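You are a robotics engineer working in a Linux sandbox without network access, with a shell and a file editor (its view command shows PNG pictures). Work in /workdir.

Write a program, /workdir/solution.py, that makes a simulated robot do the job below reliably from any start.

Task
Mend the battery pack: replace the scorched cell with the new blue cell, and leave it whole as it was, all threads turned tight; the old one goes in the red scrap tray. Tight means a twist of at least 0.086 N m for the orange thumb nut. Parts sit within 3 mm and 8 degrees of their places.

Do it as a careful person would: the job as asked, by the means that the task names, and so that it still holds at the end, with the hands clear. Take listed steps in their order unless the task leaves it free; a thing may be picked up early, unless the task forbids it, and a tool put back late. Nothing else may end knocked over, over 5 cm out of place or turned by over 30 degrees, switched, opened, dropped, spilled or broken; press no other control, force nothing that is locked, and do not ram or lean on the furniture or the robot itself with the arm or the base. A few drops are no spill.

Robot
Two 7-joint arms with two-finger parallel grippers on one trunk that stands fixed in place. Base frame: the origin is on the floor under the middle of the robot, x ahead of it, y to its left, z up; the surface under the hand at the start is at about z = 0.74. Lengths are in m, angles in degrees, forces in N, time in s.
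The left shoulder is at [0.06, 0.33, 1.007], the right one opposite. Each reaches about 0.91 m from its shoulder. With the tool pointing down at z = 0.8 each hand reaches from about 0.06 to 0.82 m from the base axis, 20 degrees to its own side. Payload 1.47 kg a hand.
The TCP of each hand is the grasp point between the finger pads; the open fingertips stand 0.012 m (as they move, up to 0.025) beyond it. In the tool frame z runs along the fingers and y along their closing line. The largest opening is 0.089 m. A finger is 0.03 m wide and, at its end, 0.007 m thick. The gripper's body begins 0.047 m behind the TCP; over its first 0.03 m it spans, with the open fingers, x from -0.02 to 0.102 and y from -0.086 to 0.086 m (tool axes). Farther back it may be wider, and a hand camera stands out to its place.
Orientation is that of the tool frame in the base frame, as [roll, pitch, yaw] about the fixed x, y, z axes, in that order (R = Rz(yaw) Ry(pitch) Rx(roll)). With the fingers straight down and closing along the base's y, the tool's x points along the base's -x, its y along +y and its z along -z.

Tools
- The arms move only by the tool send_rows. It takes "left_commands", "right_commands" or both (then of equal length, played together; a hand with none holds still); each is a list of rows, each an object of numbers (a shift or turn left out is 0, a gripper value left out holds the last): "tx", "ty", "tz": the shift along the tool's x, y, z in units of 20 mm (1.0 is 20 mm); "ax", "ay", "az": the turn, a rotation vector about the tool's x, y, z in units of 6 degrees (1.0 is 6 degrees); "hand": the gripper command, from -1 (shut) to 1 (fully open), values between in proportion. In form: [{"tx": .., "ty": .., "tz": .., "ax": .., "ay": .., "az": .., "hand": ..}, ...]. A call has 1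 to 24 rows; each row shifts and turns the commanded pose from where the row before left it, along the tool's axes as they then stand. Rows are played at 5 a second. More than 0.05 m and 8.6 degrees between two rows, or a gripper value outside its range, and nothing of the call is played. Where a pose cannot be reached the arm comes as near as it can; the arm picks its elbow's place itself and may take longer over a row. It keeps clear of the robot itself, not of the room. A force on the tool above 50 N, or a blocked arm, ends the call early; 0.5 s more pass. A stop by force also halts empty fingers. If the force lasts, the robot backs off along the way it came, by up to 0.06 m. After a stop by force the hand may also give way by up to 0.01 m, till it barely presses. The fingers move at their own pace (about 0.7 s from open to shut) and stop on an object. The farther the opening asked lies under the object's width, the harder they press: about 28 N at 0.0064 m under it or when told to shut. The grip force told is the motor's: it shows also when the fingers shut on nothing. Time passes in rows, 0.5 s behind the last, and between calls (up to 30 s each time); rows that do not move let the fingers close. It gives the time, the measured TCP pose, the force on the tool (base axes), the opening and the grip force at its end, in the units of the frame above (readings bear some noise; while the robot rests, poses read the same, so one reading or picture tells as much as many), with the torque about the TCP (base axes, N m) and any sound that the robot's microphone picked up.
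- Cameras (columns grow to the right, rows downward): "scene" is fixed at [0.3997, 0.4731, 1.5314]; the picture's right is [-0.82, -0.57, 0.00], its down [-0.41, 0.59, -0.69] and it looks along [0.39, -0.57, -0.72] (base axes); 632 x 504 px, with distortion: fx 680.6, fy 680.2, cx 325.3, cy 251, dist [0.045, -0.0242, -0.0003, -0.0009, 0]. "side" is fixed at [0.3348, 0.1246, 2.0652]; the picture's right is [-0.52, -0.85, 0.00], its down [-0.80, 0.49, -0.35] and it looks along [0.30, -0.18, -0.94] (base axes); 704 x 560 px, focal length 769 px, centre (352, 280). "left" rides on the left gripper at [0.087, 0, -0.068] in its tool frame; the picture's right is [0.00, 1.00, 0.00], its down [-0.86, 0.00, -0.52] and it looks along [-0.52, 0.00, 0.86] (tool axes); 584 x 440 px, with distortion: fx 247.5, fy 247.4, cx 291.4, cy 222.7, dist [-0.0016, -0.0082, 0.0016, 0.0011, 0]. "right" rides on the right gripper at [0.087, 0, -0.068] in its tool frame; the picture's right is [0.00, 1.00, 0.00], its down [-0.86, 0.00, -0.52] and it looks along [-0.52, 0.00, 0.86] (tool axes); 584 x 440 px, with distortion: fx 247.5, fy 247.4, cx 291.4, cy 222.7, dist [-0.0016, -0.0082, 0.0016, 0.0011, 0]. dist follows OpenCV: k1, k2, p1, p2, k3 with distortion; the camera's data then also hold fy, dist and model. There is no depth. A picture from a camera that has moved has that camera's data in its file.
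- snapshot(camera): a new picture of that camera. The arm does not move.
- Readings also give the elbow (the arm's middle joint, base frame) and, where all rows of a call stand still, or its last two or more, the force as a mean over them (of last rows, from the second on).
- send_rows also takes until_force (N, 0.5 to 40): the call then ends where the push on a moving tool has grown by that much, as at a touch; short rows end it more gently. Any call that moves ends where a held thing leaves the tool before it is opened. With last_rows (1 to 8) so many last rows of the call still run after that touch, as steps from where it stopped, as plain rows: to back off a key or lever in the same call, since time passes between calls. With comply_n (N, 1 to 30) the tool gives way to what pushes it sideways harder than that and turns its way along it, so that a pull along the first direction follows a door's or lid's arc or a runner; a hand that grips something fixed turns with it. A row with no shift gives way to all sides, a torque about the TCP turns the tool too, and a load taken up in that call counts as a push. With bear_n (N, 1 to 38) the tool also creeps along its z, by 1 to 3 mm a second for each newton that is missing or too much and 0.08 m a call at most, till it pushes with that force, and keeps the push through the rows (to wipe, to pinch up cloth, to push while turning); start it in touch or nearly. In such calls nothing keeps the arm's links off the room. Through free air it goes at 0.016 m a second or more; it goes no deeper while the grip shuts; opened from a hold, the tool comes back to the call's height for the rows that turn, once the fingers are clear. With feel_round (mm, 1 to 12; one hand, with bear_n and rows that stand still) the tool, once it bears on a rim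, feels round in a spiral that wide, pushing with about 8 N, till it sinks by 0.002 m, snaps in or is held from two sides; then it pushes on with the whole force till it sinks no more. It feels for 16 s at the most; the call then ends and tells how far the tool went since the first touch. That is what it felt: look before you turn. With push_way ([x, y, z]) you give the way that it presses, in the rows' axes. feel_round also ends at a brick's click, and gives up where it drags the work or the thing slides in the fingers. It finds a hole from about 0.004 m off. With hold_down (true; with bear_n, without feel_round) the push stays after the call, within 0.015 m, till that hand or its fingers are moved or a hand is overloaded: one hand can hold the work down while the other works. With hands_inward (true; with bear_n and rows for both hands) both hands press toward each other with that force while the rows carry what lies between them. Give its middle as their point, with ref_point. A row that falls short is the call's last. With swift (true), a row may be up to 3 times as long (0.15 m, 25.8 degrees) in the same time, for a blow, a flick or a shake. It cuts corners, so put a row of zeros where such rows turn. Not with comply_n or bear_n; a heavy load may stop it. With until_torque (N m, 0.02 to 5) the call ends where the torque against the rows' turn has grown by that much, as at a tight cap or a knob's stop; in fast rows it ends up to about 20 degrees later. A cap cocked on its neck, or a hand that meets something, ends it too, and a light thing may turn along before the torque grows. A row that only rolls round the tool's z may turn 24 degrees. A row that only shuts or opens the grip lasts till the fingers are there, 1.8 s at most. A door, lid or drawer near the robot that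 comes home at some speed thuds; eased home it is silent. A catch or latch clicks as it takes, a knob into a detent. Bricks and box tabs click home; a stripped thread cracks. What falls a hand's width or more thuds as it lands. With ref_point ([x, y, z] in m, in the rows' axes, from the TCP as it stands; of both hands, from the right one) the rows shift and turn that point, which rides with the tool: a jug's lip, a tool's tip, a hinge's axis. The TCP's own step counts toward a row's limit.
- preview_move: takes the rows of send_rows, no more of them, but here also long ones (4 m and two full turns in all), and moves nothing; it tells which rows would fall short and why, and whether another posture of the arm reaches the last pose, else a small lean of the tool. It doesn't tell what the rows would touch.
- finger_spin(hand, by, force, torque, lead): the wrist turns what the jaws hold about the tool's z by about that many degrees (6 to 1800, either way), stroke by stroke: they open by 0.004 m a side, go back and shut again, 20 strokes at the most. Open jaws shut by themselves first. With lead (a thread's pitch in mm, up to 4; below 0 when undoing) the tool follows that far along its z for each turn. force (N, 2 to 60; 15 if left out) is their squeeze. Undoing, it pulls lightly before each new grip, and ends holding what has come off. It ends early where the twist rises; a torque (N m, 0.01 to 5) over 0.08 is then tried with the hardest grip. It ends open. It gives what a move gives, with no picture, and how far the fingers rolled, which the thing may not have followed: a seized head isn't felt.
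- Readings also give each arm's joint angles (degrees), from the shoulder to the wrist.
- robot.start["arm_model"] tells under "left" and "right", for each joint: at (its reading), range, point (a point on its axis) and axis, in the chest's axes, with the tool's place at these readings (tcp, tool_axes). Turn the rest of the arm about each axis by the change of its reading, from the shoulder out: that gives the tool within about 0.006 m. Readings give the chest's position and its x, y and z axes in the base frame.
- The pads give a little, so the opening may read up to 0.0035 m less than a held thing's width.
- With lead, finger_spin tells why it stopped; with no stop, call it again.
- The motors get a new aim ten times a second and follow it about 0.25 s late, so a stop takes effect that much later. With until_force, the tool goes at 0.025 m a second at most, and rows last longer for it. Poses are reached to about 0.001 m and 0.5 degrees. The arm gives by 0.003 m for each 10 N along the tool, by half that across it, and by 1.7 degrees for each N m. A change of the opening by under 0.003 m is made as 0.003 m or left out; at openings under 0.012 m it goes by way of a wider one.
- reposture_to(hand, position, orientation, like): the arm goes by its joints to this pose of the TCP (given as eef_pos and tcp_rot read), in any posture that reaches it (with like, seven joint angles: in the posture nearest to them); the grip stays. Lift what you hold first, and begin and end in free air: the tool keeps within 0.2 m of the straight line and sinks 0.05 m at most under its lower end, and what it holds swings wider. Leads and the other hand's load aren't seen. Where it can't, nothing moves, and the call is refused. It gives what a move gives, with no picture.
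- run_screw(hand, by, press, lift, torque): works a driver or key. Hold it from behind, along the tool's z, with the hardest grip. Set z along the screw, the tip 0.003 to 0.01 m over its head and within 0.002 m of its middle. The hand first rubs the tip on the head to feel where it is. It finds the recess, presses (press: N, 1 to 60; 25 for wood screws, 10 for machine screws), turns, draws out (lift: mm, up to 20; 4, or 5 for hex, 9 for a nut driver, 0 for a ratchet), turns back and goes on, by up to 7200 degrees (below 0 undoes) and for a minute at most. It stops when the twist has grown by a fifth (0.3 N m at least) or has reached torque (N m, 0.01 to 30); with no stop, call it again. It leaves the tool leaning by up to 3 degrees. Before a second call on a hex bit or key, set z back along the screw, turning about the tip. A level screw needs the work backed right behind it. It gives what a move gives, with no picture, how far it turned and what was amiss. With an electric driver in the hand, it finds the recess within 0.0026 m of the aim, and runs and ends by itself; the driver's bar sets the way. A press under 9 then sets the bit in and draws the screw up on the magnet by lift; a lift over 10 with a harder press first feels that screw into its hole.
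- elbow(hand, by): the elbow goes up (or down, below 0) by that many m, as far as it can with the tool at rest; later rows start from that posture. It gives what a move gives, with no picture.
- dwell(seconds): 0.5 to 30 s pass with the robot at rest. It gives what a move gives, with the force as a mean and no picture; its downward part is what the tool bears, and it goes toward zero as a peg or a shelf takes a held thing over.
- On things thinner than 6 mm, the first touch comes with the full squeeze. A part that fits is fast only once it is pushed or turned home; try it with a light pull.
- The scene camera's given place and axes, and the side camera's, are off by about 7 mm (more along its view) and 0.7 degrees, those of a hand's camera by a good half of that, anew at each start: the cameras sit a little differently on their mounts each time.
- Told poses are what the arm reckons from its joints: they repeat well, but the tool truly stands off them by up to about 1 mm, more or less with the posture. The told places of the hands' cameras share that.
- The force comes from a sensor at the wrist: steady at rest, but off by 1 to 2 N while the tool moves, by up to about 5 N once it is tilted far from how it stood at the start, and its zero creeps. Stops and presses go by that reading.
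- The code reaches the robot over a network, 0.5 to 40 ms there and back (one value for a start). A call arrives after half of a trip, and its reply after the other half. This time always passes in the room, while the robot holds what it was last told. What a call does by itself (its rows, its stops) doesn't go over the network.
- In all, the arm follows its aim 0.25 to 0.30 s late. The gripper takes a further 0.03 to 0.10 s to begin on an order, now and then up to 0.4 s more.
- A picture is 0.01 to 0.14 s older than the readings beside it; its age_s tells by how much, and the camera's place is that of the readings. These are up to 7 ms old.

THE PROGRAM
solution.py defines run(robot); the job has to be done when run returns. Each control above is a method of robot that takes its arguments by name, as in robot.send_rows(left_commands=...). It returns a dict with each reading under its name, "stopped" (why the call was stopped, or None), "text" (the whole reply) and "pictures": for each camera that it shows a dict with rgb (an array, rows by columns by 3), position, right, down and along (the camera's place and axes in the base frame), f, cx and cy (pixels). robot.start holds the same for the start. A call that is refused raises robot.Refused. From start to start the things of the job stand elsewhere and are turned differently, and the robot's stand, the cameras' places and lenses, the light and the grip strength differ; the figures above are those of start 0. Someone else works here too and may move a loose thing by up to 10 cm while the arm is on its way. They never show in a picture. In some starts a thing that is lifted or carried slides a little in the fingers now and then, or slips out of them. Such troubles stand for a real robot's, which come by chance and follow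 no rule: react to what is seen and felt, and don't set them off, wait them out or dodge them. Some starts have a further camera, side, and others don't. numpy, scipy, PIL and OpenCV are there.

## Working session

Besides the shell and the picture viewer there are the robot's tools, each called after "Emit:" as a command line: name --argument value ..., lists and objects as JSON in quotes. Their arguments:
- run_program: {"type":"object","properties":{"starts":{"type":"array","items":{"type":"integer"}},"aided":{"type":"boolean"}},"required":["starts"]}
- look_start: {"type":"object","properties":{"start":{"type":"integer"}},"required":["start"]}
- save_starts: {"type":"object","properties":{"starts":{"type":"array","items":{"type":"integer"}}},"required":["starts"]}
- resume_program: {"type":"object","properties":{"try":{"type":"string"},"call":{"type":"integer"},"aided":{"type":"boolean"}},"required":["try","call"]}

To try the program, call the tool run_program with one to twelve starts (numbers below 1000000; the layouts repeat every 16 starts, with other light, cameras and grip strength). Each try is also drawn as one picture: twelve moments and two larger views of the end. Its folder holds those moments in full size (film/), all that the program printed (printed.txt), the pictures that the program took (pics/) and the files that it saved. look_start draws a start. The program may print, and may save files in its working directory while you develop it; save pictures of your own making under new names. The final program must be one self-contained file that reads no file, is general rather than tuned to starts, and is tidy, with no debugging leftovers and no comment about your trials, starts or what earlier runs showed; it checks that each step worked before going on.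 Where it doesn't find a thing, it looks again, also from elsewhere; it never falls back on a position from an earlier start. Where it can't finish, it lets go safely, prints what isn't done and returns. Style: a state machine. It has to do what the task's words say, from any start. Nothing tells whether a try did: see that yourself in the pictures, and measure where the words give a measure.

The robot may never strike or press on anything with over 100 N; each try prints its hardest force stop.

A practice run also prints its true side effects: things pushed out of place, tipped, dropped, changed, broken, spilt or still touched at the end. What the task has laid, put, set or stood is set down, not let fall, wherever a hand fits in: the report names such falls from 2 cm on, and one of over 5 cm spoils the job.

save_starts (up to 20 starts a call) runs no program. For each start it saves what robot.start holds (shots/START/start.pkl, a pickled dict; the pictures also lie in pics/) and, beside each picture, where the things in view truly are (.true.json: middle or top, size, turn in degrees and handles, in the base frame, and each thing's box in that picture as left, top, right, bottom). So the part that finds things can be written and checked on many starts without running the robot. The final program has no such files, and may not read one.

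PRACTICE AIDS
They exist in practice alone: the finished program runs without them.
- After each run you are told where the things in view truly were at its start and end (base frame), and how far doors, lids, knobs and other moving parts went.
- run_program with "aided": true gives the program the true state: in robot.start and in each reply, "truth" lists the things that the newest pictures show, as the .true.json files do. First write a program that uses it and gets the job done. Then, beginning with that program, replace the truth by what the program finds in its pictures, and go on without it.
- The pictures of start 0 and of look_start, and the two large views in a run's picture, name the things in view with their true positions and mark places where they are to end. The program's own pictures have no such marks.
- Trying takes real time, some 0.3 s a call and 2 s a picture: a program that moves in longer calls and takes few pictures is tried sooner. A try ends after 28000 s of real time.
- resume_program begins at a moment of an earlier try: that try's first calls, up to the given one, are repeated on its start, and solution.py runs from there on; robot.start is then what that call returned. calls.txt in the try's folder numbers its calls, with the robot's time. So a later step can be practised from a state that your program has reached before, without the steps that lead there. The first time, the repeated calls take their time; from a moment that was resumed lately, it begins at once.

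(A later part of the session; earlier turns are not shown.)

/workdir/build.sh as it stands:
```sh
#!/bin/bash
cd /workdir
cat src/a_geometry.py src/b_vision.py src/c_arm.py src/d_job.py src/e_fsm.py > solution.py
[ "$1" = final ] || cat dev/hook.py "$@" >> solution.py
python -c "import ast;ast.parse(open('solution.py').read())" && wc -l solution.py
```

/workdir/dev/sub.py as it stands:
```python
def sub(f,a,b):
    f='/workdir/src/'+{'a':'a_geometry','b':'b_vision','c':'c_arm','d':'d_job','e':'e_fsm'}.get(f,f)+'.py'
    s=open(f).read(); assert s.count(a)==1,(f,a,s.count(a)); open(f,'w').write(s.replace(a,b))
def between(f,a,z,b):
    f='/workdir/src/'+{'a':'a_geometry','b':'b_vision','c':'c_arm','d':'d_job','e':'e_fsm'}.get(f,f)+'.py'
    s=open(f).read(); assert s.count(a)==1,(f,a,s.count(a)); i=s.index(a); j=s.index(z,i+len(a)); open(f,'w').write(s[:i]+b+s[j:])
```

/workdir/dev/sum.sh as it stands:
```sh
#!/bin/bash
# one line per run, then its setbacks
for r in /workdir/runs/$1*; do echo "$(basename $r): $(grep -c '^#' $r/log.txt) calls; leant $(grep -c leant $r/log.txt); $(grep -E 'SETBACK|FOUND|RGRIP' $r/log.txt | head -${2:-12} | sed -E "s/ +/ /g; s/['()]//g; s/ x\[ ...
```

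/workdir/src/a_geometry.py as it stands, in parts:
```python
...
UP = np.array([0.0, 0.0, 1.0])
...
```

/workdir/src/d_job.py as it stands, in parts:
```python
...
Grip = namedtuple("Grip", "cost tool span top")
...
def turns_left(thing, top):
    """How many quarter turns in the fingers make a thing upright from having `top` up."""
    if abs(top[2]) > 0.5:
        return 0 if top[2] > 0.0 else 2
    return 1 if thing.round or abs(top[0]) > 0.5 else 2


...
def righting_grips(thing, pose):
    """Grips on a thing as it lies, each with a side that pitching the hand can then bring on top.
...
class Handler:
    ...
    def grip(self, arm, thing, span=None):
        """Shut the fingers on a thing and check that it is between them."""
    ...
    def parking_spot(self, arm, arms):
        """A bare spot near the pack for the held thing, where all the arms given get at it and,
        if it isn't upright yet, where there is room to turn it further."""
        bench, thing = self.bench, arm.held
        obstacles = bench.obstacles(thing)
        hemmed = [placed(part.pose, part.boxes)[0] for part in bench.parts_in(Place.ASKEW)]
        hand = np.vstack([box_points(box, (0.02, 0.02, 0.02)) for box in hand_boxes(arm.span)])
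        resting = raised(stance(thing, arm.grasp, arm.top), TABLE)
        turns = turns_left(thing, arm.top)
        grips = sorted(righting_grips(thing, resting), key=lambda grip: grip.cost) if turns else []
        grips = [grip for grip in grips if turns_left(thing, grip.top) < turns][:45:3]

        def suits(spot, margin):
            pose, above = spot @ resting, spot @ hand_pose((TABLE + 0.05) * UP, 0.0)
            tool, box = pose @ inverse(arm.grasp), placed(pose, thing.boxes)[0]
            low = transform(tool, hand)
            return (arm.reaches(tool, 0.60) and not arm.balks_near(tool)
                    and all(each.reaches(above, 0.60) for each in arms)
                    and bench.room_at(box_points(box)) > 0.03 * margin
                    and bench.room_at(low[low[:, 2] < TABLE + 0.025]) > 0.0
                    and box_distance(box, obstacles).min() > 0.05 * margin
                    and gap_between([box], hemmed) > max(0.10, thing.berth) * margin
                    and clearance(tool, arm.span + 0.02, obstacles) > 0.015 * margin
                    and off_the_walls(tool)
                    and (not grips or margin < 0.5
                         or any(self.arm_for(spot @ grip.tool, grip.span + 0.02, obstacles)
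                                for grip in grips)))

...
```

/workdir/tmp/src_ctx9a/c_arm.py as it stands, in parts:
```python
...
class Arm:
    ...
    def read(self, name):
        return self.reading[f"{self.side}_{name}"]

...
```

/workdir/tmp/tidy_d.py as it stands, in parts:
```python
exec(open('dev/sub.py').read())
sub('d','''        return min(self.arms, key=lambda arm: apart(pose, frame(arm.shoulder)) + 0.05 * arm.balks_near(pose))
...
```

Emit:
run_program --starts '[134,135,136,137]' --aided true

```text
start 134: the program ran to its end; ended at 1163 s after 740 calls; force stops 0; side effects: none; picture: runs/049_start134/film.png
truly, at the start (base frame, m): cell holder middle [0.571, -0.032, 0.795], turned -128.0 degrees; blue cell middle [0.675, 0.17, 0.776], turned 161.0 degrees; pack cover middle [0.571, -0.032, 0.796], turned -128.0 degrees; orange thumb nut middle [0.612, 0.021, 0.846], turned -128.0 degrees; orange thumb nut middle [0.529, -0.084, 0.846], turned -128.0 degrees; red scrap tray top [0.677, -0.228, 0.744], turned -111.0 degrees
truly, at the end (base frame, m): cell holder middle [0.571, -0.031, 0.795], turned -128.0 degrees; blue cell middle [0.557, -0.049, 0.788], turned 147.0 degrees; pack cover middle [0.571, -0.032, 0.796], turned -128.0 degrees; orange thumb nut middle [0.613, 0.021, 0.846], turned 161.0 degrees; orange thumb nut middle [0.53, -0.084, 0.846], turned 102.0 degrees; scorched cell middle [0.676, -0.227, 0.776], turned -30.0 degrees; red scrap tray top [0.677, -0.228, 0.744], turned -111.0 degrees
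A thumb nut is tight, at 0.10 N m.
A thumb nut is tight, at 0.12 N m.
The pack is mended and the scorched cell is in the scrap tray.
calls [740, 116]

start 135: the program ran to its end; ended at 1421 s after 906 calls; force stops 0; side effects: none; picture: runs/049_start135/film.png
truly, at the start (base frame, m): cell holder middle [0.516, -0.059, 0.795], turned -91.0 degrees; blue cell middle [0.568, 0.15, 0.776], turned 28.0 degrees; pack cover middle [0.516, -0.059, 0.796], turned -91.0 degrees; orange thumb nut middle [0.517, 0.008, 0.846], turned -91.0 degrees; orange thumb nut middle [0.515, -0.126, 0.846], turned -91.0 degrees; red scrap tray top [0.62, -0.245, 0.744], turned -113.0 degrees; red scrap tray middle [0.62, -0.245, 0.752], turned -113.0 degrees
truly, at the end (base frame, m): cell holder middle [0.514, -0.06, 0.795], turned -91.0 degrees; blue cell middle [0.514, -0.083, 0.788], turned -144.0 degrees; pack cover middle [0.513, -0.059, 0.796], turned -91.0 degrees; orange thumb nut middle [0.515, 0.007, 0.846], turned -140.0 degrees; orange thumb nut middle [0.512, -0.127, 0.846], turned 82.0 degrees; scorched cell middle [0.62, -0.244, 0.776], turned -30.0 degrees; red scrap tray top [0.62, -0.245, 0.744], turned -113.0 degrees; pack parts tray middle [0.609, 0.222, 0.748], turned -90.0 degrees; red scrap tray middle [0.62, -0.245, 0.752], turned -113.0 degrees; orange workshop t-shirt middle [0.609, -0.538, 0.776], its own corners (two of the hem, then the upper outer ends) [[0.614, -0.458, 0.742], [0.632, -0.534, 0.741], [0.511, -0.555, 0.741], [0.682, -0.478, 0.743]], the middle of its top edge [0.557, -0.629, 0.742], 17% lying open; yellow plug middle [0.426, 0.634, 0.746], turned -90.0 degrees
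A thumb nut is tight, at 0.13 N m.
A thumb nut is tight, at 0.12 N m.
The pack is mended and the scorched cell is in the scrap tray.
calls [906, 161]

start 136: the program ran to its end; ended at 1212 s after 805 calls; force stops 0; side effects: none; picture: runs/049_start136/film.png
truly, at the start (base frame, m): cell holder middle [0.577, 0.087, 0.795], turned -99.0 degrees; blue cell middle [0.574, 0.304, 0.776], turned -140.0 degrees; pack cover middle [0.577, 0.087, 0.796], turned -99.0 degrees; orange thumb nut middle [0.587, 0.154, 0.846], turned -99.0 degrees; orange thumb nut middle [0.567, 0.021, 0.846], turned -99.0 degrees; red scrap tray top [0.603, -0.098, 0.744], turned 139.0 degrees; pack parts tray middle [0.606, 0.319, 0.748], turned -93.0 degrees; red scrap tray middle [0.603, -0.098, 0.752], turned 139.0 degrees
truly, at the end (base frame, m): cell holder middle [0.576, 0.088, 0.795], turned -99.0 degrees; blue cell middle [0.573, 0.066, 0.788], turned -136.0 degrees; pack cover middle [0.577, 0.089, 0.796], turned -99.0 degrees; orange thumb nut middle [0.587, 0.155, 0.846], turned 178.0 degrees; orange thumb nut middle [0.566, 0.022, 0.846], turned -137.0 degrees; scorched cell middle [0.602, -0.097, 0.776], turned -29.0 degrees; red scrap tray top [0.603, -0.098, 0.744], turned 139.0 degrees; orange workshop t-shirt middle [0.609, -0.438, 0.776], its own corners (two of the hem, then the upper outer ends) [[0.614, -0.358, 0.742], [0.632, -0.434, 0.741], [0.511, -0.455, 0.741], [0.682, -0.378, 0.743]], the middle of its top edge [0.557, -0.529, 0.742], 17% lying open; pack parts tray middle [0.606, 0.319, 0.748], turned -93.0 degrees
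A thumb nut is tight, at 0.11 N m.
A thumb nut is tight, at 0.14 N m.
The pack is mended and the scorched cell is in the scrap tray.
calls [805, 128]

start 137: the program ran to its end; ended at 1079 s after 724 calls; force stops 0; side effects: none; picture: runs/049_start137/film.png
truly, at the start (base frame, m): cell holder middle [0.581, -0.067, 0.795], turned -100.0 degrees; blue cell middle [0.622, 0.064, 0.776], turned -71.0 degrees; pack cover middle [0.581, -0.067, 0.796], turned -100.0 degrees; orange thumb nut middle [0.592, -0.001, 0.846], turned -100.0 degrees; orange thumb nut middle [0.569, -0.133, 0.846], turned -100.0 degrees; red scrap tray top [0.694, -0.251, 0.744], turned -85.0 degrees; red scrap tray middle [0.694, -0.251, 0.752], turned -85.0 degrees
truly, at the end (base frame, m): cell holder middle [0.579, -0.069, 0.795], turned -102.0 degrees; blue cell middle [0.574, -0.091, 0.788], turned -20.0 degrees; pack cover middle [0.58, -0.069, 0.796], turned -102.0 degrees; orange thumb nut middle [0.593, -0.004, 0.846], turned 123.0 degrees; orange thumb nut middle [0.565, -0.135, 0.846], turned 114.0 degrees; scorched cell middle [0.694, -0.25, 0.776], turned -30.0 degrees; red scrap tray top [0.694, -0.251, 0.744], turned -85.0 degrees
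A thumb nut is tight, at 0.12 N m.
A thumb nut is tight, at 0.10 N m.
The pack is mended and the scorched cell is in the scrap tray.
calls [724, 116]
```

```bash
cd /workdir && dev/sum.sh 049 30 | cut -c1-1500; grep -hE 'drag_clear' runs/049_start13[45]/log.txt | grep -v hover | cut -c1-330 | head -8; grep -h 'FOUND contact' runs/049_start13*/log.txt | cut -c1-70
```

```text
049_start134: 740 calls; leant 0; !! the contact board slipped out of the fingers; FOUND contact board TABLE, err [-0.36 0.09 0.03] tilt 0 true tilt 0,;!! the contact board cant be gripped in the usual way where it stands;!! the contact board lay where no hand could get at it; FOUND contact board TABLE, err [-0.33 0.09 0.03] tilt 0 true tilt 0,;!! the contact board cant be gripped in the usual way where it stands;!! the contact board lay where no hand could get at it; FOUND contact board TABLE, err [-0.11 0.71 0.03] tilt 0 true tilt 0,;
049_start135: 906 calls; leant 0;  FOUND thumb nut ASKEW, err [ 0.55 -0.03 -0.04] tilt 90 true tilt 90,; RGRIP thumb nut right p 0 heading 152;!! the thumb nut has moved; FOUND thumb nut ASKEW, err [-0.22 -0.26 -0.02] tilt 90 true tilt 90,; RGRIP thumb nut right p 0 heading -97; FOUND thumb nut ASKEW, err [ 0.01 -0.12 -0.05] tilt 90 true tilt 90,; RGRIP thumb nut right p 60 heading -91;!! the contact board slipped out of the fingers; FOUND contact board TABLE, err [0.33 0.07 0.02] tilt 0 true tilt 0,;!! the contact board cant be gripped in the usual way where it stands;!! the contact board lay where no hand could get at it; FOUND contact board TABLE, err [ 0.52 -0.02 0.03] tilt 0 true tilt 0,;!! the contact board cant be gripped in the usual way where it stands;!! the contact board lay where no hand could get at it; FOUND contact board TABLE, err [ 0.1 -0. 0.02] tilt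 0 true tilt 0,;!! the contact board cant be gripped in the usual way where it stands; RGRIP contact board left p -15 heading 90;!! the contact board cant be gripped in the usual way where it stands; RGRIP contact board left p 0 heading 90;!! the contact board slipped out of the fingers; FOUND contact board TABLE, err [-0.71 0.97 0.02] tilt 0 true tilt 0,;
049_start136: 805 calls; leant 0; !! the contact board slipped out of the fingers; FOUND contact board TABLE, err [ 0.04 -0.1 0.07] tilt 0 true tilt 0,;!! the contact board cant be gripped in the usual way where it stands;!! the contact board lay where no hand could get at it; FOUND contact board TABLE, err [0.31 0.01 0.06] tilt 0 true tilt 0,;!! the contact board cant be gripped in the usual way where it stands;!! the contact board lay where no hand could get at it; FOUND contact board TABLE, err [0.52 0.26 0.07] tilt 0 true tilt 0,;!! the contact board cant be gripped in the usual way where it stands; RGRIP contact board left p -15 heading 81;!! the contact board cant be gripped in the usual way where it stands; RGRIP contact board left p 0 heading -155;!! the contact board cant be gripped in the usual way where it stands; RGRIP contact board right p 15 heading 25;
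049_start137: 724 calls; leant 0; !! the contact board slipped out of the fingers; FOUND contact board TABLE, err [-0.18 0.54 0.02] tilt 0 true tilt 0,;!! the contact board cant be gripped in the usual way where it stands;!! the contact board lay where no hand could get at it; FOUND contact board TABLE, err [-0.03 0.6 0.04] tilt 0 true tilt 0,;!! the contact board cant be gripped in the usual way where it stands;!! the contact board lay where no hand could get at it; FOUND contact board TABLE, err [ 0.28 -0.22 -0.01] tilt 0 true tilt 0,;
#373 t622 l right_part/drag_clear/feel n18 [0.5151, 0.0158, 0.774] [179.8, -0.1, 134.8] err [-0.08  0.22 11.71] F[-0.3, 0.3, 1.0] Mz0.01 w0.0 g22.7 {'until_force': 3.0} stopped in row 13 (left hand): the force on the tool changed by as muc q=30,31,4,108,-4,40,172 ey=0.23
#374 t626 l right_part/drag_clear n15 [0.4631, 0.0593, 0.7739] [180.0, 0.6, 134.8] err [ 1.62 -1.5  -0.1 ] F[0.5, -1.2, 4.5] Mz-0.01 w0.0 g22.0 {'bear_n': 5.0, 'push_way': [0.0, -1.2246467991473532e-16, 1.0]}  q=28,20,4,125,-3,33,170 ey=0.25
#375 t629 l right_part/drag_clear/rise_to/move n11 [0.4633, 0.0592, 0.9977] [-179.9, 0.2, 134.8] err [ 0.2 -0.1 -2.3] F[-0.4, -0.1, 0.8] Mz0.01 w0.0 g22.8   q=28,1,5,109,0,68,168 ey=0.30
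#480 t794 r right_part/drag_clear/feel n17 [0.4593, -0.0571, 0.7786] [-180.0, -30.0, -0.3] err [ 0.51  0.92 13.56] F[-1.0, 0.6, 0.2] Mz-0.08 w0.0 g22.3 {'until_force': 3.0} stopped in row 11 (right hand): the force on the tool changed by as mu q=15,17,19,135,-85,21,113 ey=-0.28
#481 t796 r right_part/drag_clear n8 [0.4405, -0.0238, 0.7785] [179.9, -30.3, -0.4] err [ 1.2  -1.34 -0.1 ] F[-0.1, -1.5, 5.6] Mz-0.07 w0.0 g22.3 {'bear_n': 5.0, 'push_way': [-0.49999999999999994, -1.2246467991473532e-16, 0.8660254037844387]}  q=18,18,22,133,-82,25,114 ey=-0.27
#482 t799 r right_part/drag_clear/rise_to/move n10 [0.4392, -0.0234, 0.9973] [-179.9, -30.0, -0.2] err [-1.3  0.4 -2.7] F[-0.5, 0.6, -0.2] Mz-0.07 w0.0 g22.4   q=18,-12,25,132,-24,39,61 ey=-0.31
   FOUND contact board ('TABLE', 'mid [524.   7. 745.] err [-0.36  0.0
   FOUND contact board ('TABLE', 'mid [524.   7. 745.] err [-0.33  0.0
   FOUND contact board ('TABLE', 'mid [474.  46. 745.] err [-0.11  0.7
   FOUND contact board ('TABLE', 'mid [460. -58. 745.] err [0.33 0.07 
   FOUND contact board ('TABLE', 'mid [461. -58. 745.] err [ 0.52 -0.0
   FOUND contact board ('TABLE', 'mid [442. -25. 745.] err [ 0.1  -0. 
   FOUND contact board ('TABLE', 'mid [345. 102. 745.] err [-0.71  0.9
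   FOUND contact board ('TABLE', 'mid [524.  97. 745.] err [ 0.04 -0.1
   FOUND contact board ('TABLE', 'mid [524.  97. 745.] err [0.31 0.01 
   FOUND contact board ('TABLE', 'mid [504. 131. 745.] err [0.52 0.26 
   FOUND contact board ('TABLE', 'mid [526. -56. 745.] err [-0.18  0.5
   FOUND contact board ('TABLE', 'mid [526. -56. 745.] err [-0.03  0.6
   FOUND contact board ('TABLE', 'mid [464. -33. 745.] err [ 0.28 -0.2
```

```bash
cd /workdir && n=$(grep -n 'FOUND thumb nut' runs/049_start135/log.txt | head -1 | cut -d: -f1); head -$n runs/049_start135/log.txt | grep -vE '^ +f sup|look_round' | tail -22 | cut -c1-260; echo; grep -E 'right_part/park/set_down/let_go/move|RGRIP|usual way|fit contact board' runs/049_start136/log.txt | cut -c1-170 | tail -16
```

```text
#192 t304 r undo_nut/stroke/regrip/grip/fingers n1 [0.5151, -0.1247, 0.8695] [-179.8, -0.2, -89.8]  F[-1.4, -0.2, 0.3] Mz-0.01 w0.0176 g27.7   q=23,12,1,118,0,48,114 ey=-0.28
#193 t307 r undo_nut/stroke/roll n11 [0.5164, -0.1268, 0.8699] [-179.8, 0.1, 150.2]  F[1.6, -3.0, -0.1] Mz-0.01 w0.0176 g28.2   q=-4,14,29,118,-9,49,-119 ey=-0.31
#194 t310 r undo_nut/feel n10 [0.5159, -0.1252, 0.8856] [-179.8, -0.1, 150.0] err [-0.5  1.6 -0.3] F[-0.2, 0.2, 0.0] Mz0.0 w0.0176 g28.2 {'until_force': 3.5}  q=-4,12,30,117,-8,52,-119 ey=-0.31
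#195 t310 r undo_nut/park/travel/rise_to/move n2 [0.5152, -0.1246, 0.9025] [-179.8, -0.1, 150.0] err [-0.7   0.6  -0.22] F[-0.4, -0.1, -0.3] Mz-0.03 w0.0176 g27.9   q=-4,11,30,116,-7,54,-120 ey=-0.31
#196 t313 r undo_nut/park/travel/move n10 [0.3992, -0.3044, 0.9023] [180.0, 0.0, 150.0] err [-0.8 -0.4 -0.4] F[0.7, 0.0, -0.1] Mz-0.02 w0.0147 g23.9   q=-12,-21,16,148,7,52,-151 ey=-0.30
#197 SNAP 25 undo_nut/park/look
   HELD thumb nut true-believed (tool axes) [  2.61   0.11 -36.7 ] tilt 1 yaw 0.0
   grasp thumb nut change [0. 0. 0.] [0. 0. 0.] now [ 0. -0. 29.] TRUE-ERR [  2.2  -1.4 -36.7] yaw 0.0 tilt 1
#198 t314 r undo_nut/park/set_down/travel/move n2 [0.3994, -0.3041, 0.9023] [180.0, 0.0, 150.0] err [-0.6 -0.1 -0.4] F[0.6, 0.1, 0.0] Mz-0.01 w0.0152 g24.6   q=-12,-21,16,148,7,52,-151 ey=-0.30
#199 t316 r undo_nut/park/set_down/travel/move n6 [0.3997, -0.3036, 0.7983] [179.8, 0.2, 150.0] err [-0.3  0.4 -0.4] F[0.3, 0.4, 0.2] Mz-0.01 w0.0152 g24.3   q=-13,-5,18,155,3,29,-148 ey=-0.32
#200 SNAP 26 undo_nut/park/set_down/look
   HELD thumb nut true-believed (tool axes) [  2.21   0.6  -36.71] tilt 0 yaw 0.0
   grasp thumb nut change [0. 0. 0.] [0. 0. 0.] now [ 0. -0. 29.] TRUE-ERR [  1.79  -1.58 -36.7 ] yaw 0.0 tilt 0
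#201 t317 r undo_nut/park/set_down/move n3 [0.4002, -0.3039, 0.7817] [179.9, 0.0, 150.0] err [ 0.2  0.1 -1. ] F[0.1, 0.2, 0.1] Mz-0.02 w0.0152 g23.9   q=-13,-1,18,155,1,26,-146 ey=-0.32
#202 t321 r undo_nut/park/set_down/lower/feel n19 [0.4001, -0.304, 0.7631] [179.9, 0.0, 150.0] err [ 0.1 -0.   6.4] F[0.2, -0.1, 0.7] Mz-0.01 w0.0152 g24.0 {'until_force': 3.0} stopped in row 16 (right hand): the force on the tool changed by as mu q=-13,2,17,1
#203 t322 r undo_nut/park/set_down/let_go/fingers n1 [0.4006, -0.3041, 0.7643] [179.9, 0.0, 150.0]  F[-0.3, 0.2, 3.3] Mz0.01 w0.0341 g0.1   q=-13,2,17,155,-1,22,-144 ey=-0.33
#204 t323 r undo_nut/park/set_down/let_go/move n4 [0.4003, -0.304, 0.7924] [-179.9, -0.2, 149.9] err [-0.27  0.14 -1.14] F[0.1, 0.2, -0.2] Mz-0.01 w0.0341 g0.2   q=-13,-3,17,154,2,28,-147 ey=-0.32
#205 SNAP 27 undo_nut/park/set_down/look
   fit thumb nut 1 sup 0.08 vis 0.80 [ 410.3 -298.3  740. ] yaw 149.2 TRUE-ERR [ 5.3  -8.29  1.  ] yaw 0.0 tilt 90
   fit thumb nut 1 sup 0.29 vis 0.68 [ 406.1 -286.6  740. ] yaw 174.6 TRUE-ERR [1.06 3.4  1.  ] yaw 0.0 tilt 90
   cand thumb nut mid [ 406. -290.  751.] err [0.57 0.49 1.55] tilt 98 true tilt 90
   FOUND thumb nut ('ASKEW', 'mid [ 406. -290.  749.] err [ 0.55 -0.03 -0.04] tilt 90 true tilt 90', 'x[-0.44  0.23 -0.87] z[ 0.47  0.88 -0.  ]')

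#341 t518 l right_part/park/set_down/let_go/move n5 [0.3839, 0.16, 0.8601] [-180.0, -0.4, -90.1] err [-0.7   0.2   0.08] F[0.3, -0.2, -0.8] Mz-0.01 w0.0621 g0.2   q=9,-10
!!!! SETBACK the contact board can't be gripped in the usual way where it stands
!!!! SETBACK the contact board can't be gripped in the usual way where it stands
   RGRIP contact board left cost 0.53 span 0.026 top [0. 0. 1.] pitch -15 heading 81 in thing [-61.55  -0.    29.92]
#412 t665 l right_part/park/set_down/let_go/move n3 [0.3502, -0.0233, 0.7932] [-179.6, 12.9, -154.6] err [-0.14  0.27 -0.3 ] F[0.2, -0.3, -1.4] Mz0.0 w0.0456 g0.1   q=12,
   fit contact board 1 sup 0.87 vis 1.00 [399.6  -0.8 740. ] yaw 25.5 TRUE-ERR [-5.4  -2.77 -0.01] yaw 0.5 tilt 0
!!!! SETBACK the contact board can't be gripped in the usual way where it stands
   RGRIP contact board left cost 0.35 span 0.026 top [0. 0. 1.] pitch 0 heading -155 in thing [-33.   0.  27.]
#434 t698 l right_part/park/set_down/let_go/move n3 [0.3512, -0.0149, 0.7896] [-179.7, 0.3, -154.9] err [-0.65 -0.01 -0.33] F[0.5, -0.2, -1.6] Mz-0.01 w0.0459 g0.1   q=10
   fit contact board 1 sup 0.89 vis 1.00 [385.4   0.5 740. ] yaw 25.3 TRUE-ERR [-2.63 -1.53 -0.03] yaw 0.3 tilt 0
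!!!! SETBACK the contact board can't be gripped in the usual way where it stands
   RGRIP contact board right cost 0.42 span 0.026 top [-0.  0.  1.] pitch 15 heading 25 in thing [-9.63 -0.   29.34]
#458 t741 r right_part/park/set_down/let_go/move n3 [0.4245, -0.0359, 0.793] [180.0, -14.0, 155.7] err [-0.33 -0.07 -0.18] F[0.3, 0.5, 1.2] Mz0.02 w0.0459 g0.0   q=19,20,
   fit contact board 1 sup 0.99 vis 1.00 [413.6 -30.9 740. ] yaw 155.0 TRUE-ERR [0.6  0.15 0.01] yaw -1.0 tilt 0
   fit contact board 1 sup 0.72 vis 1.00 [413.2 -30.3 740. ] yaw 155.7 TRUE-ERR [0.19 0.66 0.01] yaw -0.3 tilt 0
   fit contact board 2 sup 0.73 vis 1.00 [413.3 -30.5 740. ] yaw 155.8 TRUE-ERR [0.35 0.5  0.04] yaw -0.2 tilt 0
```

```bash
cd /workdir && python - <<'E'
exec(open('dev/sub.py').read())
between('d','''        """A bare spot near the pack for the held thing, where all''','        bench, thing = self.bench, arm.held\n        obstacles','''        """A bare spot near the pack for the held thing, where all the arms given get at it and
        where there is room for the next grip on it."""
''')
between('d','        turns = turns_left(thing, arm.top)\n','        def suits','''        turns = turns_left(thing, arm.top)
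        if turns:
            grips = sorted(righting_grips(thing, resting), key=lambda grip: grip.cost)
            grips = [grip for grip in grips if turns_left(thing, grip.top) < turns][:45:3]
        else:
            grips = [Grip(0.0, tool, thing.width, UP) for tool in self.grips(thing, resting, 0.0)]

''')
sub('d','(not grips or margin < 0.5\n','(margin < 0.5\n')
E
grep -n 'def parking_spot' -A42 src/d_job.py | sed -n 1,36p
```

```text
766:    def parking_spot(self, arm, arms):
767-        """A bare spot near the pack for the held thing, where all the arms given get at it and
768-        where there is room for the next grip on it."""
769-        bench, thing = self.bench, arm.held
770-        obstacles = bench.obstacles(thing)
771-        hemmed = [placed(part.pose, part.boxes)[0] for part in bench.parts_in(Place.ASKEW)]
772-        hand = np.vstack([box_points(box, (0.02, 0.02, 0.02)) for box in hand_boxes(arm.span)])
773-        resting = raised(stance(thing, arm.grasp, arm.top), TABLE)
774-        turns = turns_left(thing, arm.top)
775-        if turns:
776-            grips = sorted(righting_grips(thing, resting), key=lambda grip: grip.cost)
777-            grips = [grip for grip in grips if turns_left(thing, grip.top) < turns][:45:3]
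778-        else:
779-            grips = [Grip(0.0, tool, thing.width, UP) for tool in self.grips(thing, resting, 0.0)]
780-
781-        def suits(spot, margin):
782-            pose, above = spot @ resting, spot @ hand_pose((TABLE + 0.05) * UP, 0.0)
783-            tool, box = pose @ inverse(arm.grasp), placed(pose, thing.boxes)[0]
784-            low = transform(tool, hand)
785-            return (arm.reaches(tool, 0.60) and not arm.balks_near(tool)
786-                    and all(each.reaches(above, 0.60) for each in arms)
787-                    and bench.room_at(box_points(box)) > 0.03 * margin
788-                    and bench.room_at(low[low[:, 2] < TABLE + 0.025]) > 0.0
789-                    and box_distance(box, obstacles).min() > 0.05 * margin
790-                    and gap_between([box], hemmed) > max(0.10, thing.berth) * margin
791-                    and clearance(tool, arm.span + 0.02, obstacles) > 0.015 * margin
792-                    and off_the_walls(tool)
793-                    and (margin < 0.5
794-                         or any(self.arm_for(spot @ grip.tool, grip.span + 0.02, obstacles)
795-                                for grip in grips)))
796-
797-        aside = 0.24 if thing in bench.nuts else 0.08       # the nuts stay out of harm's way
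798-        wish = bench.holder.pose[:2, 3] + (-0.15, aside * arm.sign)
799-        places = bench.grid[::8, ::8][bench.room[::8, ::8] > 0.01]
800-        places = places[places[:, 0] > 0.32]
801-        places = places[np.argsort(np.linalg.norm((places - wish) * (1.8, 1.0), axis=1))]
```

```bash
cd /workdir && python - <<'E'
exec(open('dev/sub.py').read())
sub('d','(margin < 0.5\n','(not grips or margin < 0.5\n')
E
cat tmp/o1.py; ./build.sh dev/drop.py tmp/o1.py; awk 'length($0)>100' src/*.py
```

```text
DROP = {'cover': 1, 'contact board': 1, 'new cell': 1}; PITCHES = (0, 0, 20); WHEN = None
2240 solution.py
```

Emit:
run_program --starts '[128,129,130,131,133,135,138,139]' --aided true

```text
start 128: the program ran to its end; ended at 1598 s after 984 calls; force stops 0; side effects: none; picture: runs/050_start128/film.png
truly, at the start (base frame, m): cell holder middle [0.644, -0.048, 0.795], turned -123.0 degrees; blue cell middle [0.71, 0.163, 0.776], turned 50.0 degrees; pack cover middle [0.644, -0.048, 0.796], turned -123.0 degrees; orange thumb nut middle [0.681, 0.008, 0.846], turned -123.0 degrees; orange thumb nut middle [0.607, -0.104, 0.846], turned -123.0 degrees; red scrap tray top [0.804, -0.228, 0.744], turned -97.0 degrees; pack parts tray middle [0.746, 0.219, 0.748], turned -85.0 degrees
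truly, at the end (base frame, m): cell holder middle [0.645, -0.047, 0.795], turned -124.0 degrees; blue cell middle [0.632, -0.065, 0.788], turned -159.0 degrees; pack cover middle [0.645, -0.046, 0.796], turned -124.0 degrees; orange thumb nut middle [0.683, 0.009, 0.846], turned 178.0 degrees; orange thumb nut middle [0.607, -0.102, 0.846], turned 94.0 degrees; scorched cell middle [0.786, -0.226, 0.776], turned 180.0 degrees; red scrap tray top [0.804, -0.228, 0.744], turned -97.0 degrees
A thumb nut is tight, at 0.11 N m.
A thumb nut is tight, at 0.12 N m.
The pack is mended and the scorched cell is in the scrap tray.
calls [984, 172]

start 129: the program ran to its end; ended at 1197 s after 817 calls; force stops 0; side effects: none; picture: runs/050_start129/film.png
truly, at the start (base frame, m): cell holder middle [0.535, -0.096, 0.795], turned -56.0 degrees; blue cell middle [0.641, 0.099, 0.776], turned -23.0 degrees; pack cover middle [0.535, -0.096, 0.796], turned -56.0 degrees; orange thumb nut middle [0.497, -0.041, 0.846], turned -56.0 degrees; orange thumb nut middle [0.572, -0.151, 0.846], turned -56.0 degrees; red scrap tray top [0.662, -0.282, 0.744], turned -122.0 degrees; pack parts tray middle [0.657, 0.184, 0.748], turned -91.0 degrees; red scrap tray middle [0.662, -0.282, 0.752], turned -122.0 degrees
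truly, at the end (base frame, m): cell holder middle [0.534, -0.099, 0.795], turned -57.0 degrees; blue cell middle [0.509, -0.06, 0.788], turned -57.0 degrees; blue cell middle [0.521, -0.079, 0.788], turned -57.0 degrees; blue cell middle [0.534, -0.099, 0.788], turned -57.0 degrees; blue cell middle [0.546, -0.118, 0.788], turned -170.0 degrees; blue cell middle [0.559, -0.137, 0.788], turned -57.0 degrees; contact board middle [0.533, -0.099, 0.826], turned -56.0 degrees; pack cover middle [0.534, -0.099, 0.796], turned -57.0 degrees; orange thumb nut middle [0.497, -0.043, 0.846], turned 163.0 degrees; orange thumb nut middle [0.571, -0.155, 0.846], turned -179.0 degrees; scorched cell middle [0.662, -0.282, 0.776], turned -30.0 degrees; red scrap tray top [0.662, -0.282, 0.744], turned -122.0 degrees; yellow patch lead middle [0.37, 0.608, 0.742]; yellow plug middle [0.476, 0.584, 0.746], turned -90.0 degrees
A thumb nut is tight, at 0.13 N m.
A thumb nut is tight, at 0.13 N m.
The pack is mended and the scorched cell is in the scrap tray.
calls [817, 133]

start 130: the program ran to its end; ended at 1414 s after 882 calls; force stops 0; side effects: none; picture: runs/050_start130/film.png
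truly, at the start (base frame, m): cell holder middle [0.604, 0.016, 0.795], turned -107.0 degrees; blue cell middle [0.721, 0.227, 0.776], turned -110.0 degrees; pack cover middle [0.604, 0.016, 0.796], turned -107.0 degrees; orange thumb nut middle [0.623, 0.08, 0.846], turned -107.0 degrees; orange thumb nut middle [0.584, -0.048, 0.846], turned -107.0 degrees; red scrap tray top [0.719, -0.171, 0.744], turned -54.0 degrees; red scrap tray middle [0.719, -0.171, 0.752], turned -54.0 degrees
truly, at the end (base frame, m): cell holder middle [0.605, 0.018, 0.795], turned -107.0 degrees; blue cell middle [0.598, -0.005, 0.788], turned 59.0 degrees; pack cover middle [0.606, 0.018, 0.796], turned -107.0 degrees; orange thumb nut middle [0.625, 0.082, 0.846], turned 179.0 degrees; orange thumb nut middle [0.585, -0.046, 0.846], turned 102.0 degrees; scorched cell middle [0.72, -0.17, 0.776], turned -121.0 degrees; red scrap tray top [0.719, -0.171, 0.744], turned -54.0 degrees
A thumb nut is tight, at 0.13 N m.
A thumb nut is tight, at 0.13 N m.
The pack is mended and the scorched cell is in the scrap tray.
calls [882, 147]

start 131: the program ran to its end; ended at 1289 s after 840 calls; force stops 0; side effects: none; picture: runs/050_start131/film.png
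truly, at the start (base frame, m): cell holder middle [0.617, -0.107, 0.795], turned -85.0 degrees; blue cell middle [0.567, 0.094, 0.776], turned -36.0 degrees; pack cover middle [0.617, -0.107, 0.796], turned -85.0 degrees; orange thumb nut middle [0.611, -0.04, 0.846], turned -85.0 degrees; orange thumb nut middle [0.623, -0.174, 0.846], turned -85.0 degrees; red scrap tray top [0.628, -0.283, 0.744], turned -101.0 degrees; red scrap tray middle [0.628, -0.283, 0.752], turned -101.0 degrees; orange workshop t-shirt middle [0.609, -0.589, 0.776], its own corners (two of the hem, then the upper outer ends) [[0.613, -0.508, 0.742], [0.632, -0.584, 0.741], [0.511, -0.605, 0.741], [0.682, -0.528, 0.743]], the middle of its top edge [0.557, -0.679, 0.742], 17% lying open; battery pack leaflet middle [0.852, -0.069, 0.873], turned -88.0 degrees; pack parts tray middle [0.602, 0.152, 0.748], turned -94.0 degrees
truly, at the end (base frame, m): cell holder middle [0.615, -0.11, 0.795], turned -87.0 degrees; blue cell middle [0.613, -0.064, 0.788], turned -87.0 degrees; blue cell middle [0.614, -0.087, 0.788], turned -87.0 degrees; blue cell middle [0.615, -0.11, 0.788], turned -87.0 degrees; blue cell middle [0.616, -0.132, 0.788], turned -45.0 degrees; blue cell middle [0.618, -0.155, 0.788], turned -87.0 degrees; contact board middle [0.616, -0.11, 0.826], turned -87.0 degrees; pack cover middle [0.615, -0.11, 0.796], turned -87.0 degrees; orange thumb nut middle [0.611, -0.043, 0.846], turned 124.0 degrees; orange thumb nut middle [0.619, -0.177, 0.846], turned 124.0 degrees; scorched cell middle [0.627, -0.282, 0.776], turned -30.0 degrees; red scrap tray top [0.628, -0.283, 0.744], turned -101.0 degrees; red scrap tray middle [0.628, -0.283, 0.752], turned -101.0 degrees
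A thumb nut is tight, at 0.13 N m.
A thumb nut is tight, at 0.12 N m.
The pack is mended and the scorched cell is in the scrap tray.
calls [840, 133]

start 133: the program ran to its end; ended at 1291 s after 817 calls; force stops 0; side effects: none; picture: runs/050_start133/film.png
truly, at the start (base frame, m): cell holder middle [0.655, 0.03, 0.795], turned -76.0 degrees; blue cell middle [0.659, 0.298, 0.776], turned 66.0 degrees; pack cover middle [0.655, 0.03, 0.796], turned -76.0 degrees; orange thumb nut middle [0.638, 0.095, 0.846], turned -76.0 degrees; orange thumb nut middle [0.671, -0.035, 0.846], turned -76.0 degrees; red scrap tray top [0.699, -0.167, 0.744], turned -95.0 degrees
truly, at the end (base frame, m): cell holder middle [0.657, 0.028, 0.795], turned -78.0 degrees; blue cell middle [0.662, 0.006, 0.788], turned 142.0 degrees; pack cover middle [0.658, 0.028, 0.796], turned -77.0 degrees; orange thumb nut middle [0.643, 0.093, 0.846], turned -154.0 degrees; orange thumb nut middle [0.671, -0.038, 0.846], turned 162.0 degrees; scorched cell middle [0.698, -0.166, 0.776], turned -30.0 degrees; red scrap tray top [0.699, -0.167, 0.744], turned -95.0 degrees
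A thumb nut is tight, at 0.11 N m.
A thumb nut is tight, at 0.11 N m.
The pack is mended and the scorched cell is in the scrap tray.
calls [817, 132]

start 135: the program ran to its end; ended at 1937 s after 1171 calls; force stops 0; side effects: none; picture: runs/050_start135/film.png
truly, at the start (base frame, m): cell holder middle [0.516, -0.059, 0.795], turned -91.0 degrees; blue cell middle [0.568, 0.15, 0.776], turned 28.0 degrees; pack cover middle [0.516, -0.059, 0.796], turned -91.0 degrees; orange thumb nut middle [0.517, 0.008, 0.846], turned -91.0 degrees; orange thumb nut middle [0.515, -0.126, 0.846], turned -91.0 degrees; red scrap tray top [0.62, -0.245, 0.744], turned -113.0 degrees; red scrap tray middle [0.62, -0.245, 0.752], turned -113.0 degrees
truly, at the end (base frame, m): cell holder middle [0.517, -0.056, 0.795], turned -93.0 degrees; blue cell middle [0.516, -0.08, 0.788], turned 92.0 degrees; pack cover middle [0.518, -0.057, 0.796], turned -92.0 degrees; orange thumb nut middle [0.52, 0.011, 0.846], turned -154.0 degrees; orange thumb nut middle [0.514, -0.123, 0.846], turned 146.0 degrees; scorched cell middle [0.62, -0.243, 0.776], turned -38.0 degrees; red scrap tray top [0.62, -0.245, 0.744], turned -113.0 degrees; pack parts tray middle [0.609, 0.222, 0.748], turned -90.0 degrees; red scrap tray middle [0.62, -0.245, 0.752], turned -113.0 degrees; orange workshop t-shirt middle [0.609, -0.538, 0.776], its own corners (two of the hem, then the upper outer ends) [[0.614, -0.458, 0.742], [0.632, -0.534, 0.741], [0.511, -0.555, 0.741], [0.682, -0.478, 0.743]], the middle of its top edge [0.557, -0.629, 0.742], 17% lying open; yellow plug middle [0.426, 0.634, 0.746], turned -90.0 degrees
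A thumb nut is tight, at 0.13 N m.
A thumb nut is tight, at 0.12 N m.
The pack is mended and the scorched cell is in the scrap tray.
calls [1171, 229]

start 138: the program ran to its end; ended at 1661 s after 1023 calls; force stops 0; side effects: none; picture: runs/050_start138/film.png
truly, at the start (base frame, m): cell holder middle [0.514, -0.122, 0.795], turned -94.0 degrees; blue cell middle [0.627, 0.068, 0.776], turned 31.0 degrees; pack cover middle [0.514, -0.122, 0.796], turned -94.0 degrees; orange thumb nut middle [0.518, -0.055, 0.846], turned -94.0 degrees; orange thumb nut middle [0.51, -0.189, 0.846], turned -94.0 degrees; red scrap tray top [0.644, -0.296, 0.744], turned -71.0 degrees; pack parts tray middle [0.604, 0.167, 0.748], turned -90.0 degrees; red scrap tray middle [0.644, -0.296, 0.752], turned -71.0 degrees
truly, at the end (base frame, m): cell holder middle [0.512, -0.124, 0.795], turned -95.0 degrees; blue cell middle [0.516, -0.079, 0.788], turned -95.0 degrees; blue cell middle [0.514, -0.101, 0.788], turned -95.0 degrees; blue cell middle [0.512, -0.124, 0.788], turned -95.0 degrees; blue cell middle [0.51, -0.147, 0.788], turned -57.0 degrees; blue cell middle [0.508, -0.17, 0.788], turned -95.0 degrees; contact board middle [0.513, -0.125, 0.826], turned -95.0 degrees; pack cover middle [0.513, -0.125, 0.796], turned -95.0 degrees; orange thumb nut middle [0.518, -0.058, 0.846], turned 113.0 degrees; orange thumb nut middle [0.506, -0.191, 0.846], turned 113.0 degrees; scorched cell middle [0.643, -0.295, 0.776], turned -30.0 degrees; red scrap tray top [0.644, -0.296, 0.744], turned -71.0 degrees; yellow plug middle [0.426, 0.584, 0.746], turned -90.0 degrees; yellow patch lead middle [0.32, 0.608, 0.742]; red scrap tray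 middle [0.644, -0.296, 0.752], turned -71.0 degrees; yellow plug middle [0.426, 0.632, 0.746], turned -90.0 degrees
A thumb nut is tight, at 0.14 N m.
A thumb nut is tight, at 0.12 N m.
The pack is mended and the scorched cell is in the scrap tray.
calls [1023, 191]

start 139: the program ran to its end; ended at 1274 s after 811 calls; force stops 0; side effects: none; picture: runs/050_start139/film.png
truly, at the start (base frame, m): cell holder middle [0.642, 0.032, 0.795], turned -82.0 degrees; blue cell middle [0.678, 0.343, 0.776], turned -102.0 degrees; pack cover middle [0.642, 0.032, 0.796], turned -82.0 degrees; orange thumb nut middle [0.632, 0.098, 0.846], turned -82.0 degrees; orange thumb nut middle [0.652, -0.034, 0.846], turned -82.0 degrees; red scrap tray top [0.736, -0.142, 0.744], turned -97.0 degrees; pack parts tray middle [0.708, 0.31, 0.748], turned -91.0 degrees; red scrap tray middle [0.736, -0.142, 0.752], turned -97.0 degrees
truly, at the end (base frame, m): cell holder middle [0.644, 0.03, 0.795], turned -83.0 degrees; blue cell middle [0.646, 0.007, 0.788], turned -88.0 degrees; pack cover middle [0.644, 0.029, 0.796], turned -83.0 degrees; orange thumb nut middle [0.635, 0.096, 0.846], turned -157.0 degrees; orange thumb nut middle [0.652, -0.037, 0.846], turned 124.0 degrees; scorched cell middle [0.714, -0.169, 0.776], turned -29.0 degrees; red scrap tray top [0.736, -0.142, 0.744], turned -97.0 degrees
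A thumb nut is tight, at 0.12 N m.
A thumb nut is tight, at 0.16 N m.
The pack is mended and the scorched cell is in the scrap tray.
calls [811, 129]
```

```bash
cd /workdir && grep -il 'crack' runs/0{44,47,49,50}_*/log.txt; grep -ohE 'sound[^=]{0,60}' runs/050_*/log.txt | sed 's/ q$//' | sort | uniq -c | sort -rn | head -5; dev/sum.sh 050 40 | sed -E 's/err \[[^]]*\]//g; s/ heading -?[0-9]+//g; s/slipped out of the fingers/SLIP/g; s/FOUND //g; s/true tilt/tt/g; s/contact //g' | cut -c1-900; echo "DROP = {'thumb nut': 1, 'scorched cell': 1}; LIFT_DROP = {'cover': 1}; PITCHES = (0, 0, 20); WHEN = None" > tmp/o2.py; ./build.sh dev/drop.py tmp/o2.py
```

```text
050_start128: 984 calls; leant 0; !! the cover SLIP; cover ASKEW,  tilt 90 tt 90,; RGRIP cover left p -30; cover ASKEW,  tilt 90 tt 90,; RGRIP cover left p 60;!! the board SLIP; board ASKEW,  tilt 5 tt 25,; RGRIP board right p 0;!! the new cell SLIP; new cell ASKEW,  tilt 90 tt 90,;!! the new cell lay where no hand could get at it; new cell ASKEW,  tilt 90 tt 90,; RGRIP new cell left p 0; new cell ASKEW,  tilt 90 tt 90,; RGRIP new cell left p -30;!! the board cant be gripped in the usual way where it stands; RGRIP board right p 0;!! the board SLIP; board TABLE,  tilt 0 tt 0,;!! the board cant be gripped in the usual way where it stands; RGRIP board right p 0;
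050_start129: 817 calls; leant 0; !! the cover SLIP; cover TABLE,  tilt 0 tt 0,;!! the board SLIP; board TABLE,  tilt 0 tt 0,;!! the new cell SLIP; new cell ASKEW,  tilt 100 tt 99,; RGRIP new cell left p 15; new cell ASKEW,  tilt 90 tt 90,; RGRIP new cell right p -30;!! the board cant be gripped in the usual way where it stands; RGRIP board right p 0;!! the cover cant be gripped in the usual way where it stands; RGRIP cover right p 15;
050_start130: 882 calls; leant 0; !! the cover SLIP; cover ASKEW,  tilt 90 tt 90,; RGRIP cover left p -30; cover ASKEW,  tilt 90 tt 90,; RGRIP cover right p 60;!! the board SLIP; board TABLE,  tilt 0 tt 0,;!! the new cell SLIP; new cell ASKEW,  tilt 90 tt 90,; RGRIP new cell left p 60;!! the new cell cant be got between the fingers; new cell ASKEW,  tilt 90 tt 90,; RGRIP new cell left p 60;!! the new cell cant be got between the fingers; new cell ASKEW,  tilt 90 tt 90,; RGRIP new cell left p 60;
050_start131: 840 calls; leant 0; !! the cover SLIP; cover ASKEW,  tilt 90 tt 90,; RGRIP cover right p 60; cover ASKEW,  tilt 90 tt 90,; RGRIP cover left p 60;!! the board SLIP; board ASKEW,  tilt 1 tt 0,; RGRIP board right p 0;!! the new cell SLIP; new cell ASKEW,  tilt 90 tt 90,; RGRIP new cell left p 60;
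050_start133: 817 calls; leant 0; !! the cover SLIP; cover ASKEW,  tilt 8 tt 10,; RGRIP cover left p 0;!! the board SLIP; board TABLE,  tilt 0 tt 0,;!! the new cell SLIP; new cell ASKEW,  tilt 84 tt 84,; RGRIP new cell left p 0; new cell ASKEW,  tilt 90 tt 90,; RGRIP new cell left p -30;
050_start135: 1171 calls; leant 0; !! the cover SLIP; cover TABLE,  tilt 0 tt 0,;!! the board SLIP; board ASKEW,  tilt 149 tt 127,; RGRIP board left p 0;!! the left hand didnt get where it was sent; RGRIP board left p 0;!! the left hand didnt get where it was sent; RGRIP board left p 0;!! the left hand didnt get where it was sent; RGRIP board left p 0;!! the board isnt between the fingers; board ASKEW,  tilt 90 tt 90,; RGRIP board right p -30;!! the board SLIP; board ASKEW,  tilt 90 tt 90,; RGRIP board right p -30; board ASKEW,  tilt 90 tt 90,; RGRIP board left p 60;!! the board has moved; board ASKEW,  tilt 90 tt 90,; RGRIP board left p 60;!! the board has moved; board ASKEW,  tilt 90 tt 90,; RGRIP board right p 0; board ASKEW,  tilt 90 tt 90,; RGRIP board right p -30;!! the new cell SLIP; new cell ASKEW,  tilt 90 tt 90,; RGRIP new cell right p 0;!! the new cell cant be got between the 
050_start138: 1023 calls; leant 0; !! the cover SLIP; cover ASKEW,  tilt 90 tt 90,; RGRIP cover right p -30; cover ASKEW,  tilt 90 tt 90,; RGRIP cover left p 60;!! the board SLIP; board ASKEW,  tilt 180 tt 180,; RGRIP board right p -30; board ASKEW,  tilt 90 tt 90,; RGRIP board right p -30;!! the new cell SLIP; new cell ASKEW,  tilt 90 tt 90,; RGRIP new cell left p 0;!! the new cell cant be got between the fingers; new cell ASKEW,  tilt 90 tt 90,; RGRIP new cell left p 0;!! the new cell cant be got between the fingers; new cell ASKEW,  tilt 90 tt 90,; RGRIP new cell left p 0;!! the new cell cant be got between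 the fingers; new cell ASKEW,  tilt 90 tt 90,; RGRIP new cell left p 0;!! the new cell cant be got between the fingers; new cell ASKEW,  tilt 90 tt 90,; RGRIP new cell left p 30; new cell ASKEW,  tilt 90 tt 90,; RGRIP new cell right p -30;
050_start139: 811 calls; leant 0; !! the cover SLIP; cover ASKEW,  tilt 75 tt 74,; RGRIP cover left p -30; cover ASKEW,  tilt 90 tt 90,; RGRIP cover right p 60;!! the board SLIP; board TABLE,  tilt 0 tt 0,;!! the new cell SLIP; new cell TABLE,  tilt 0 tt 0,;!! the board cant be gripped in the usual way where it stands; RGRIP board left p -15;
2240 solution.py
```

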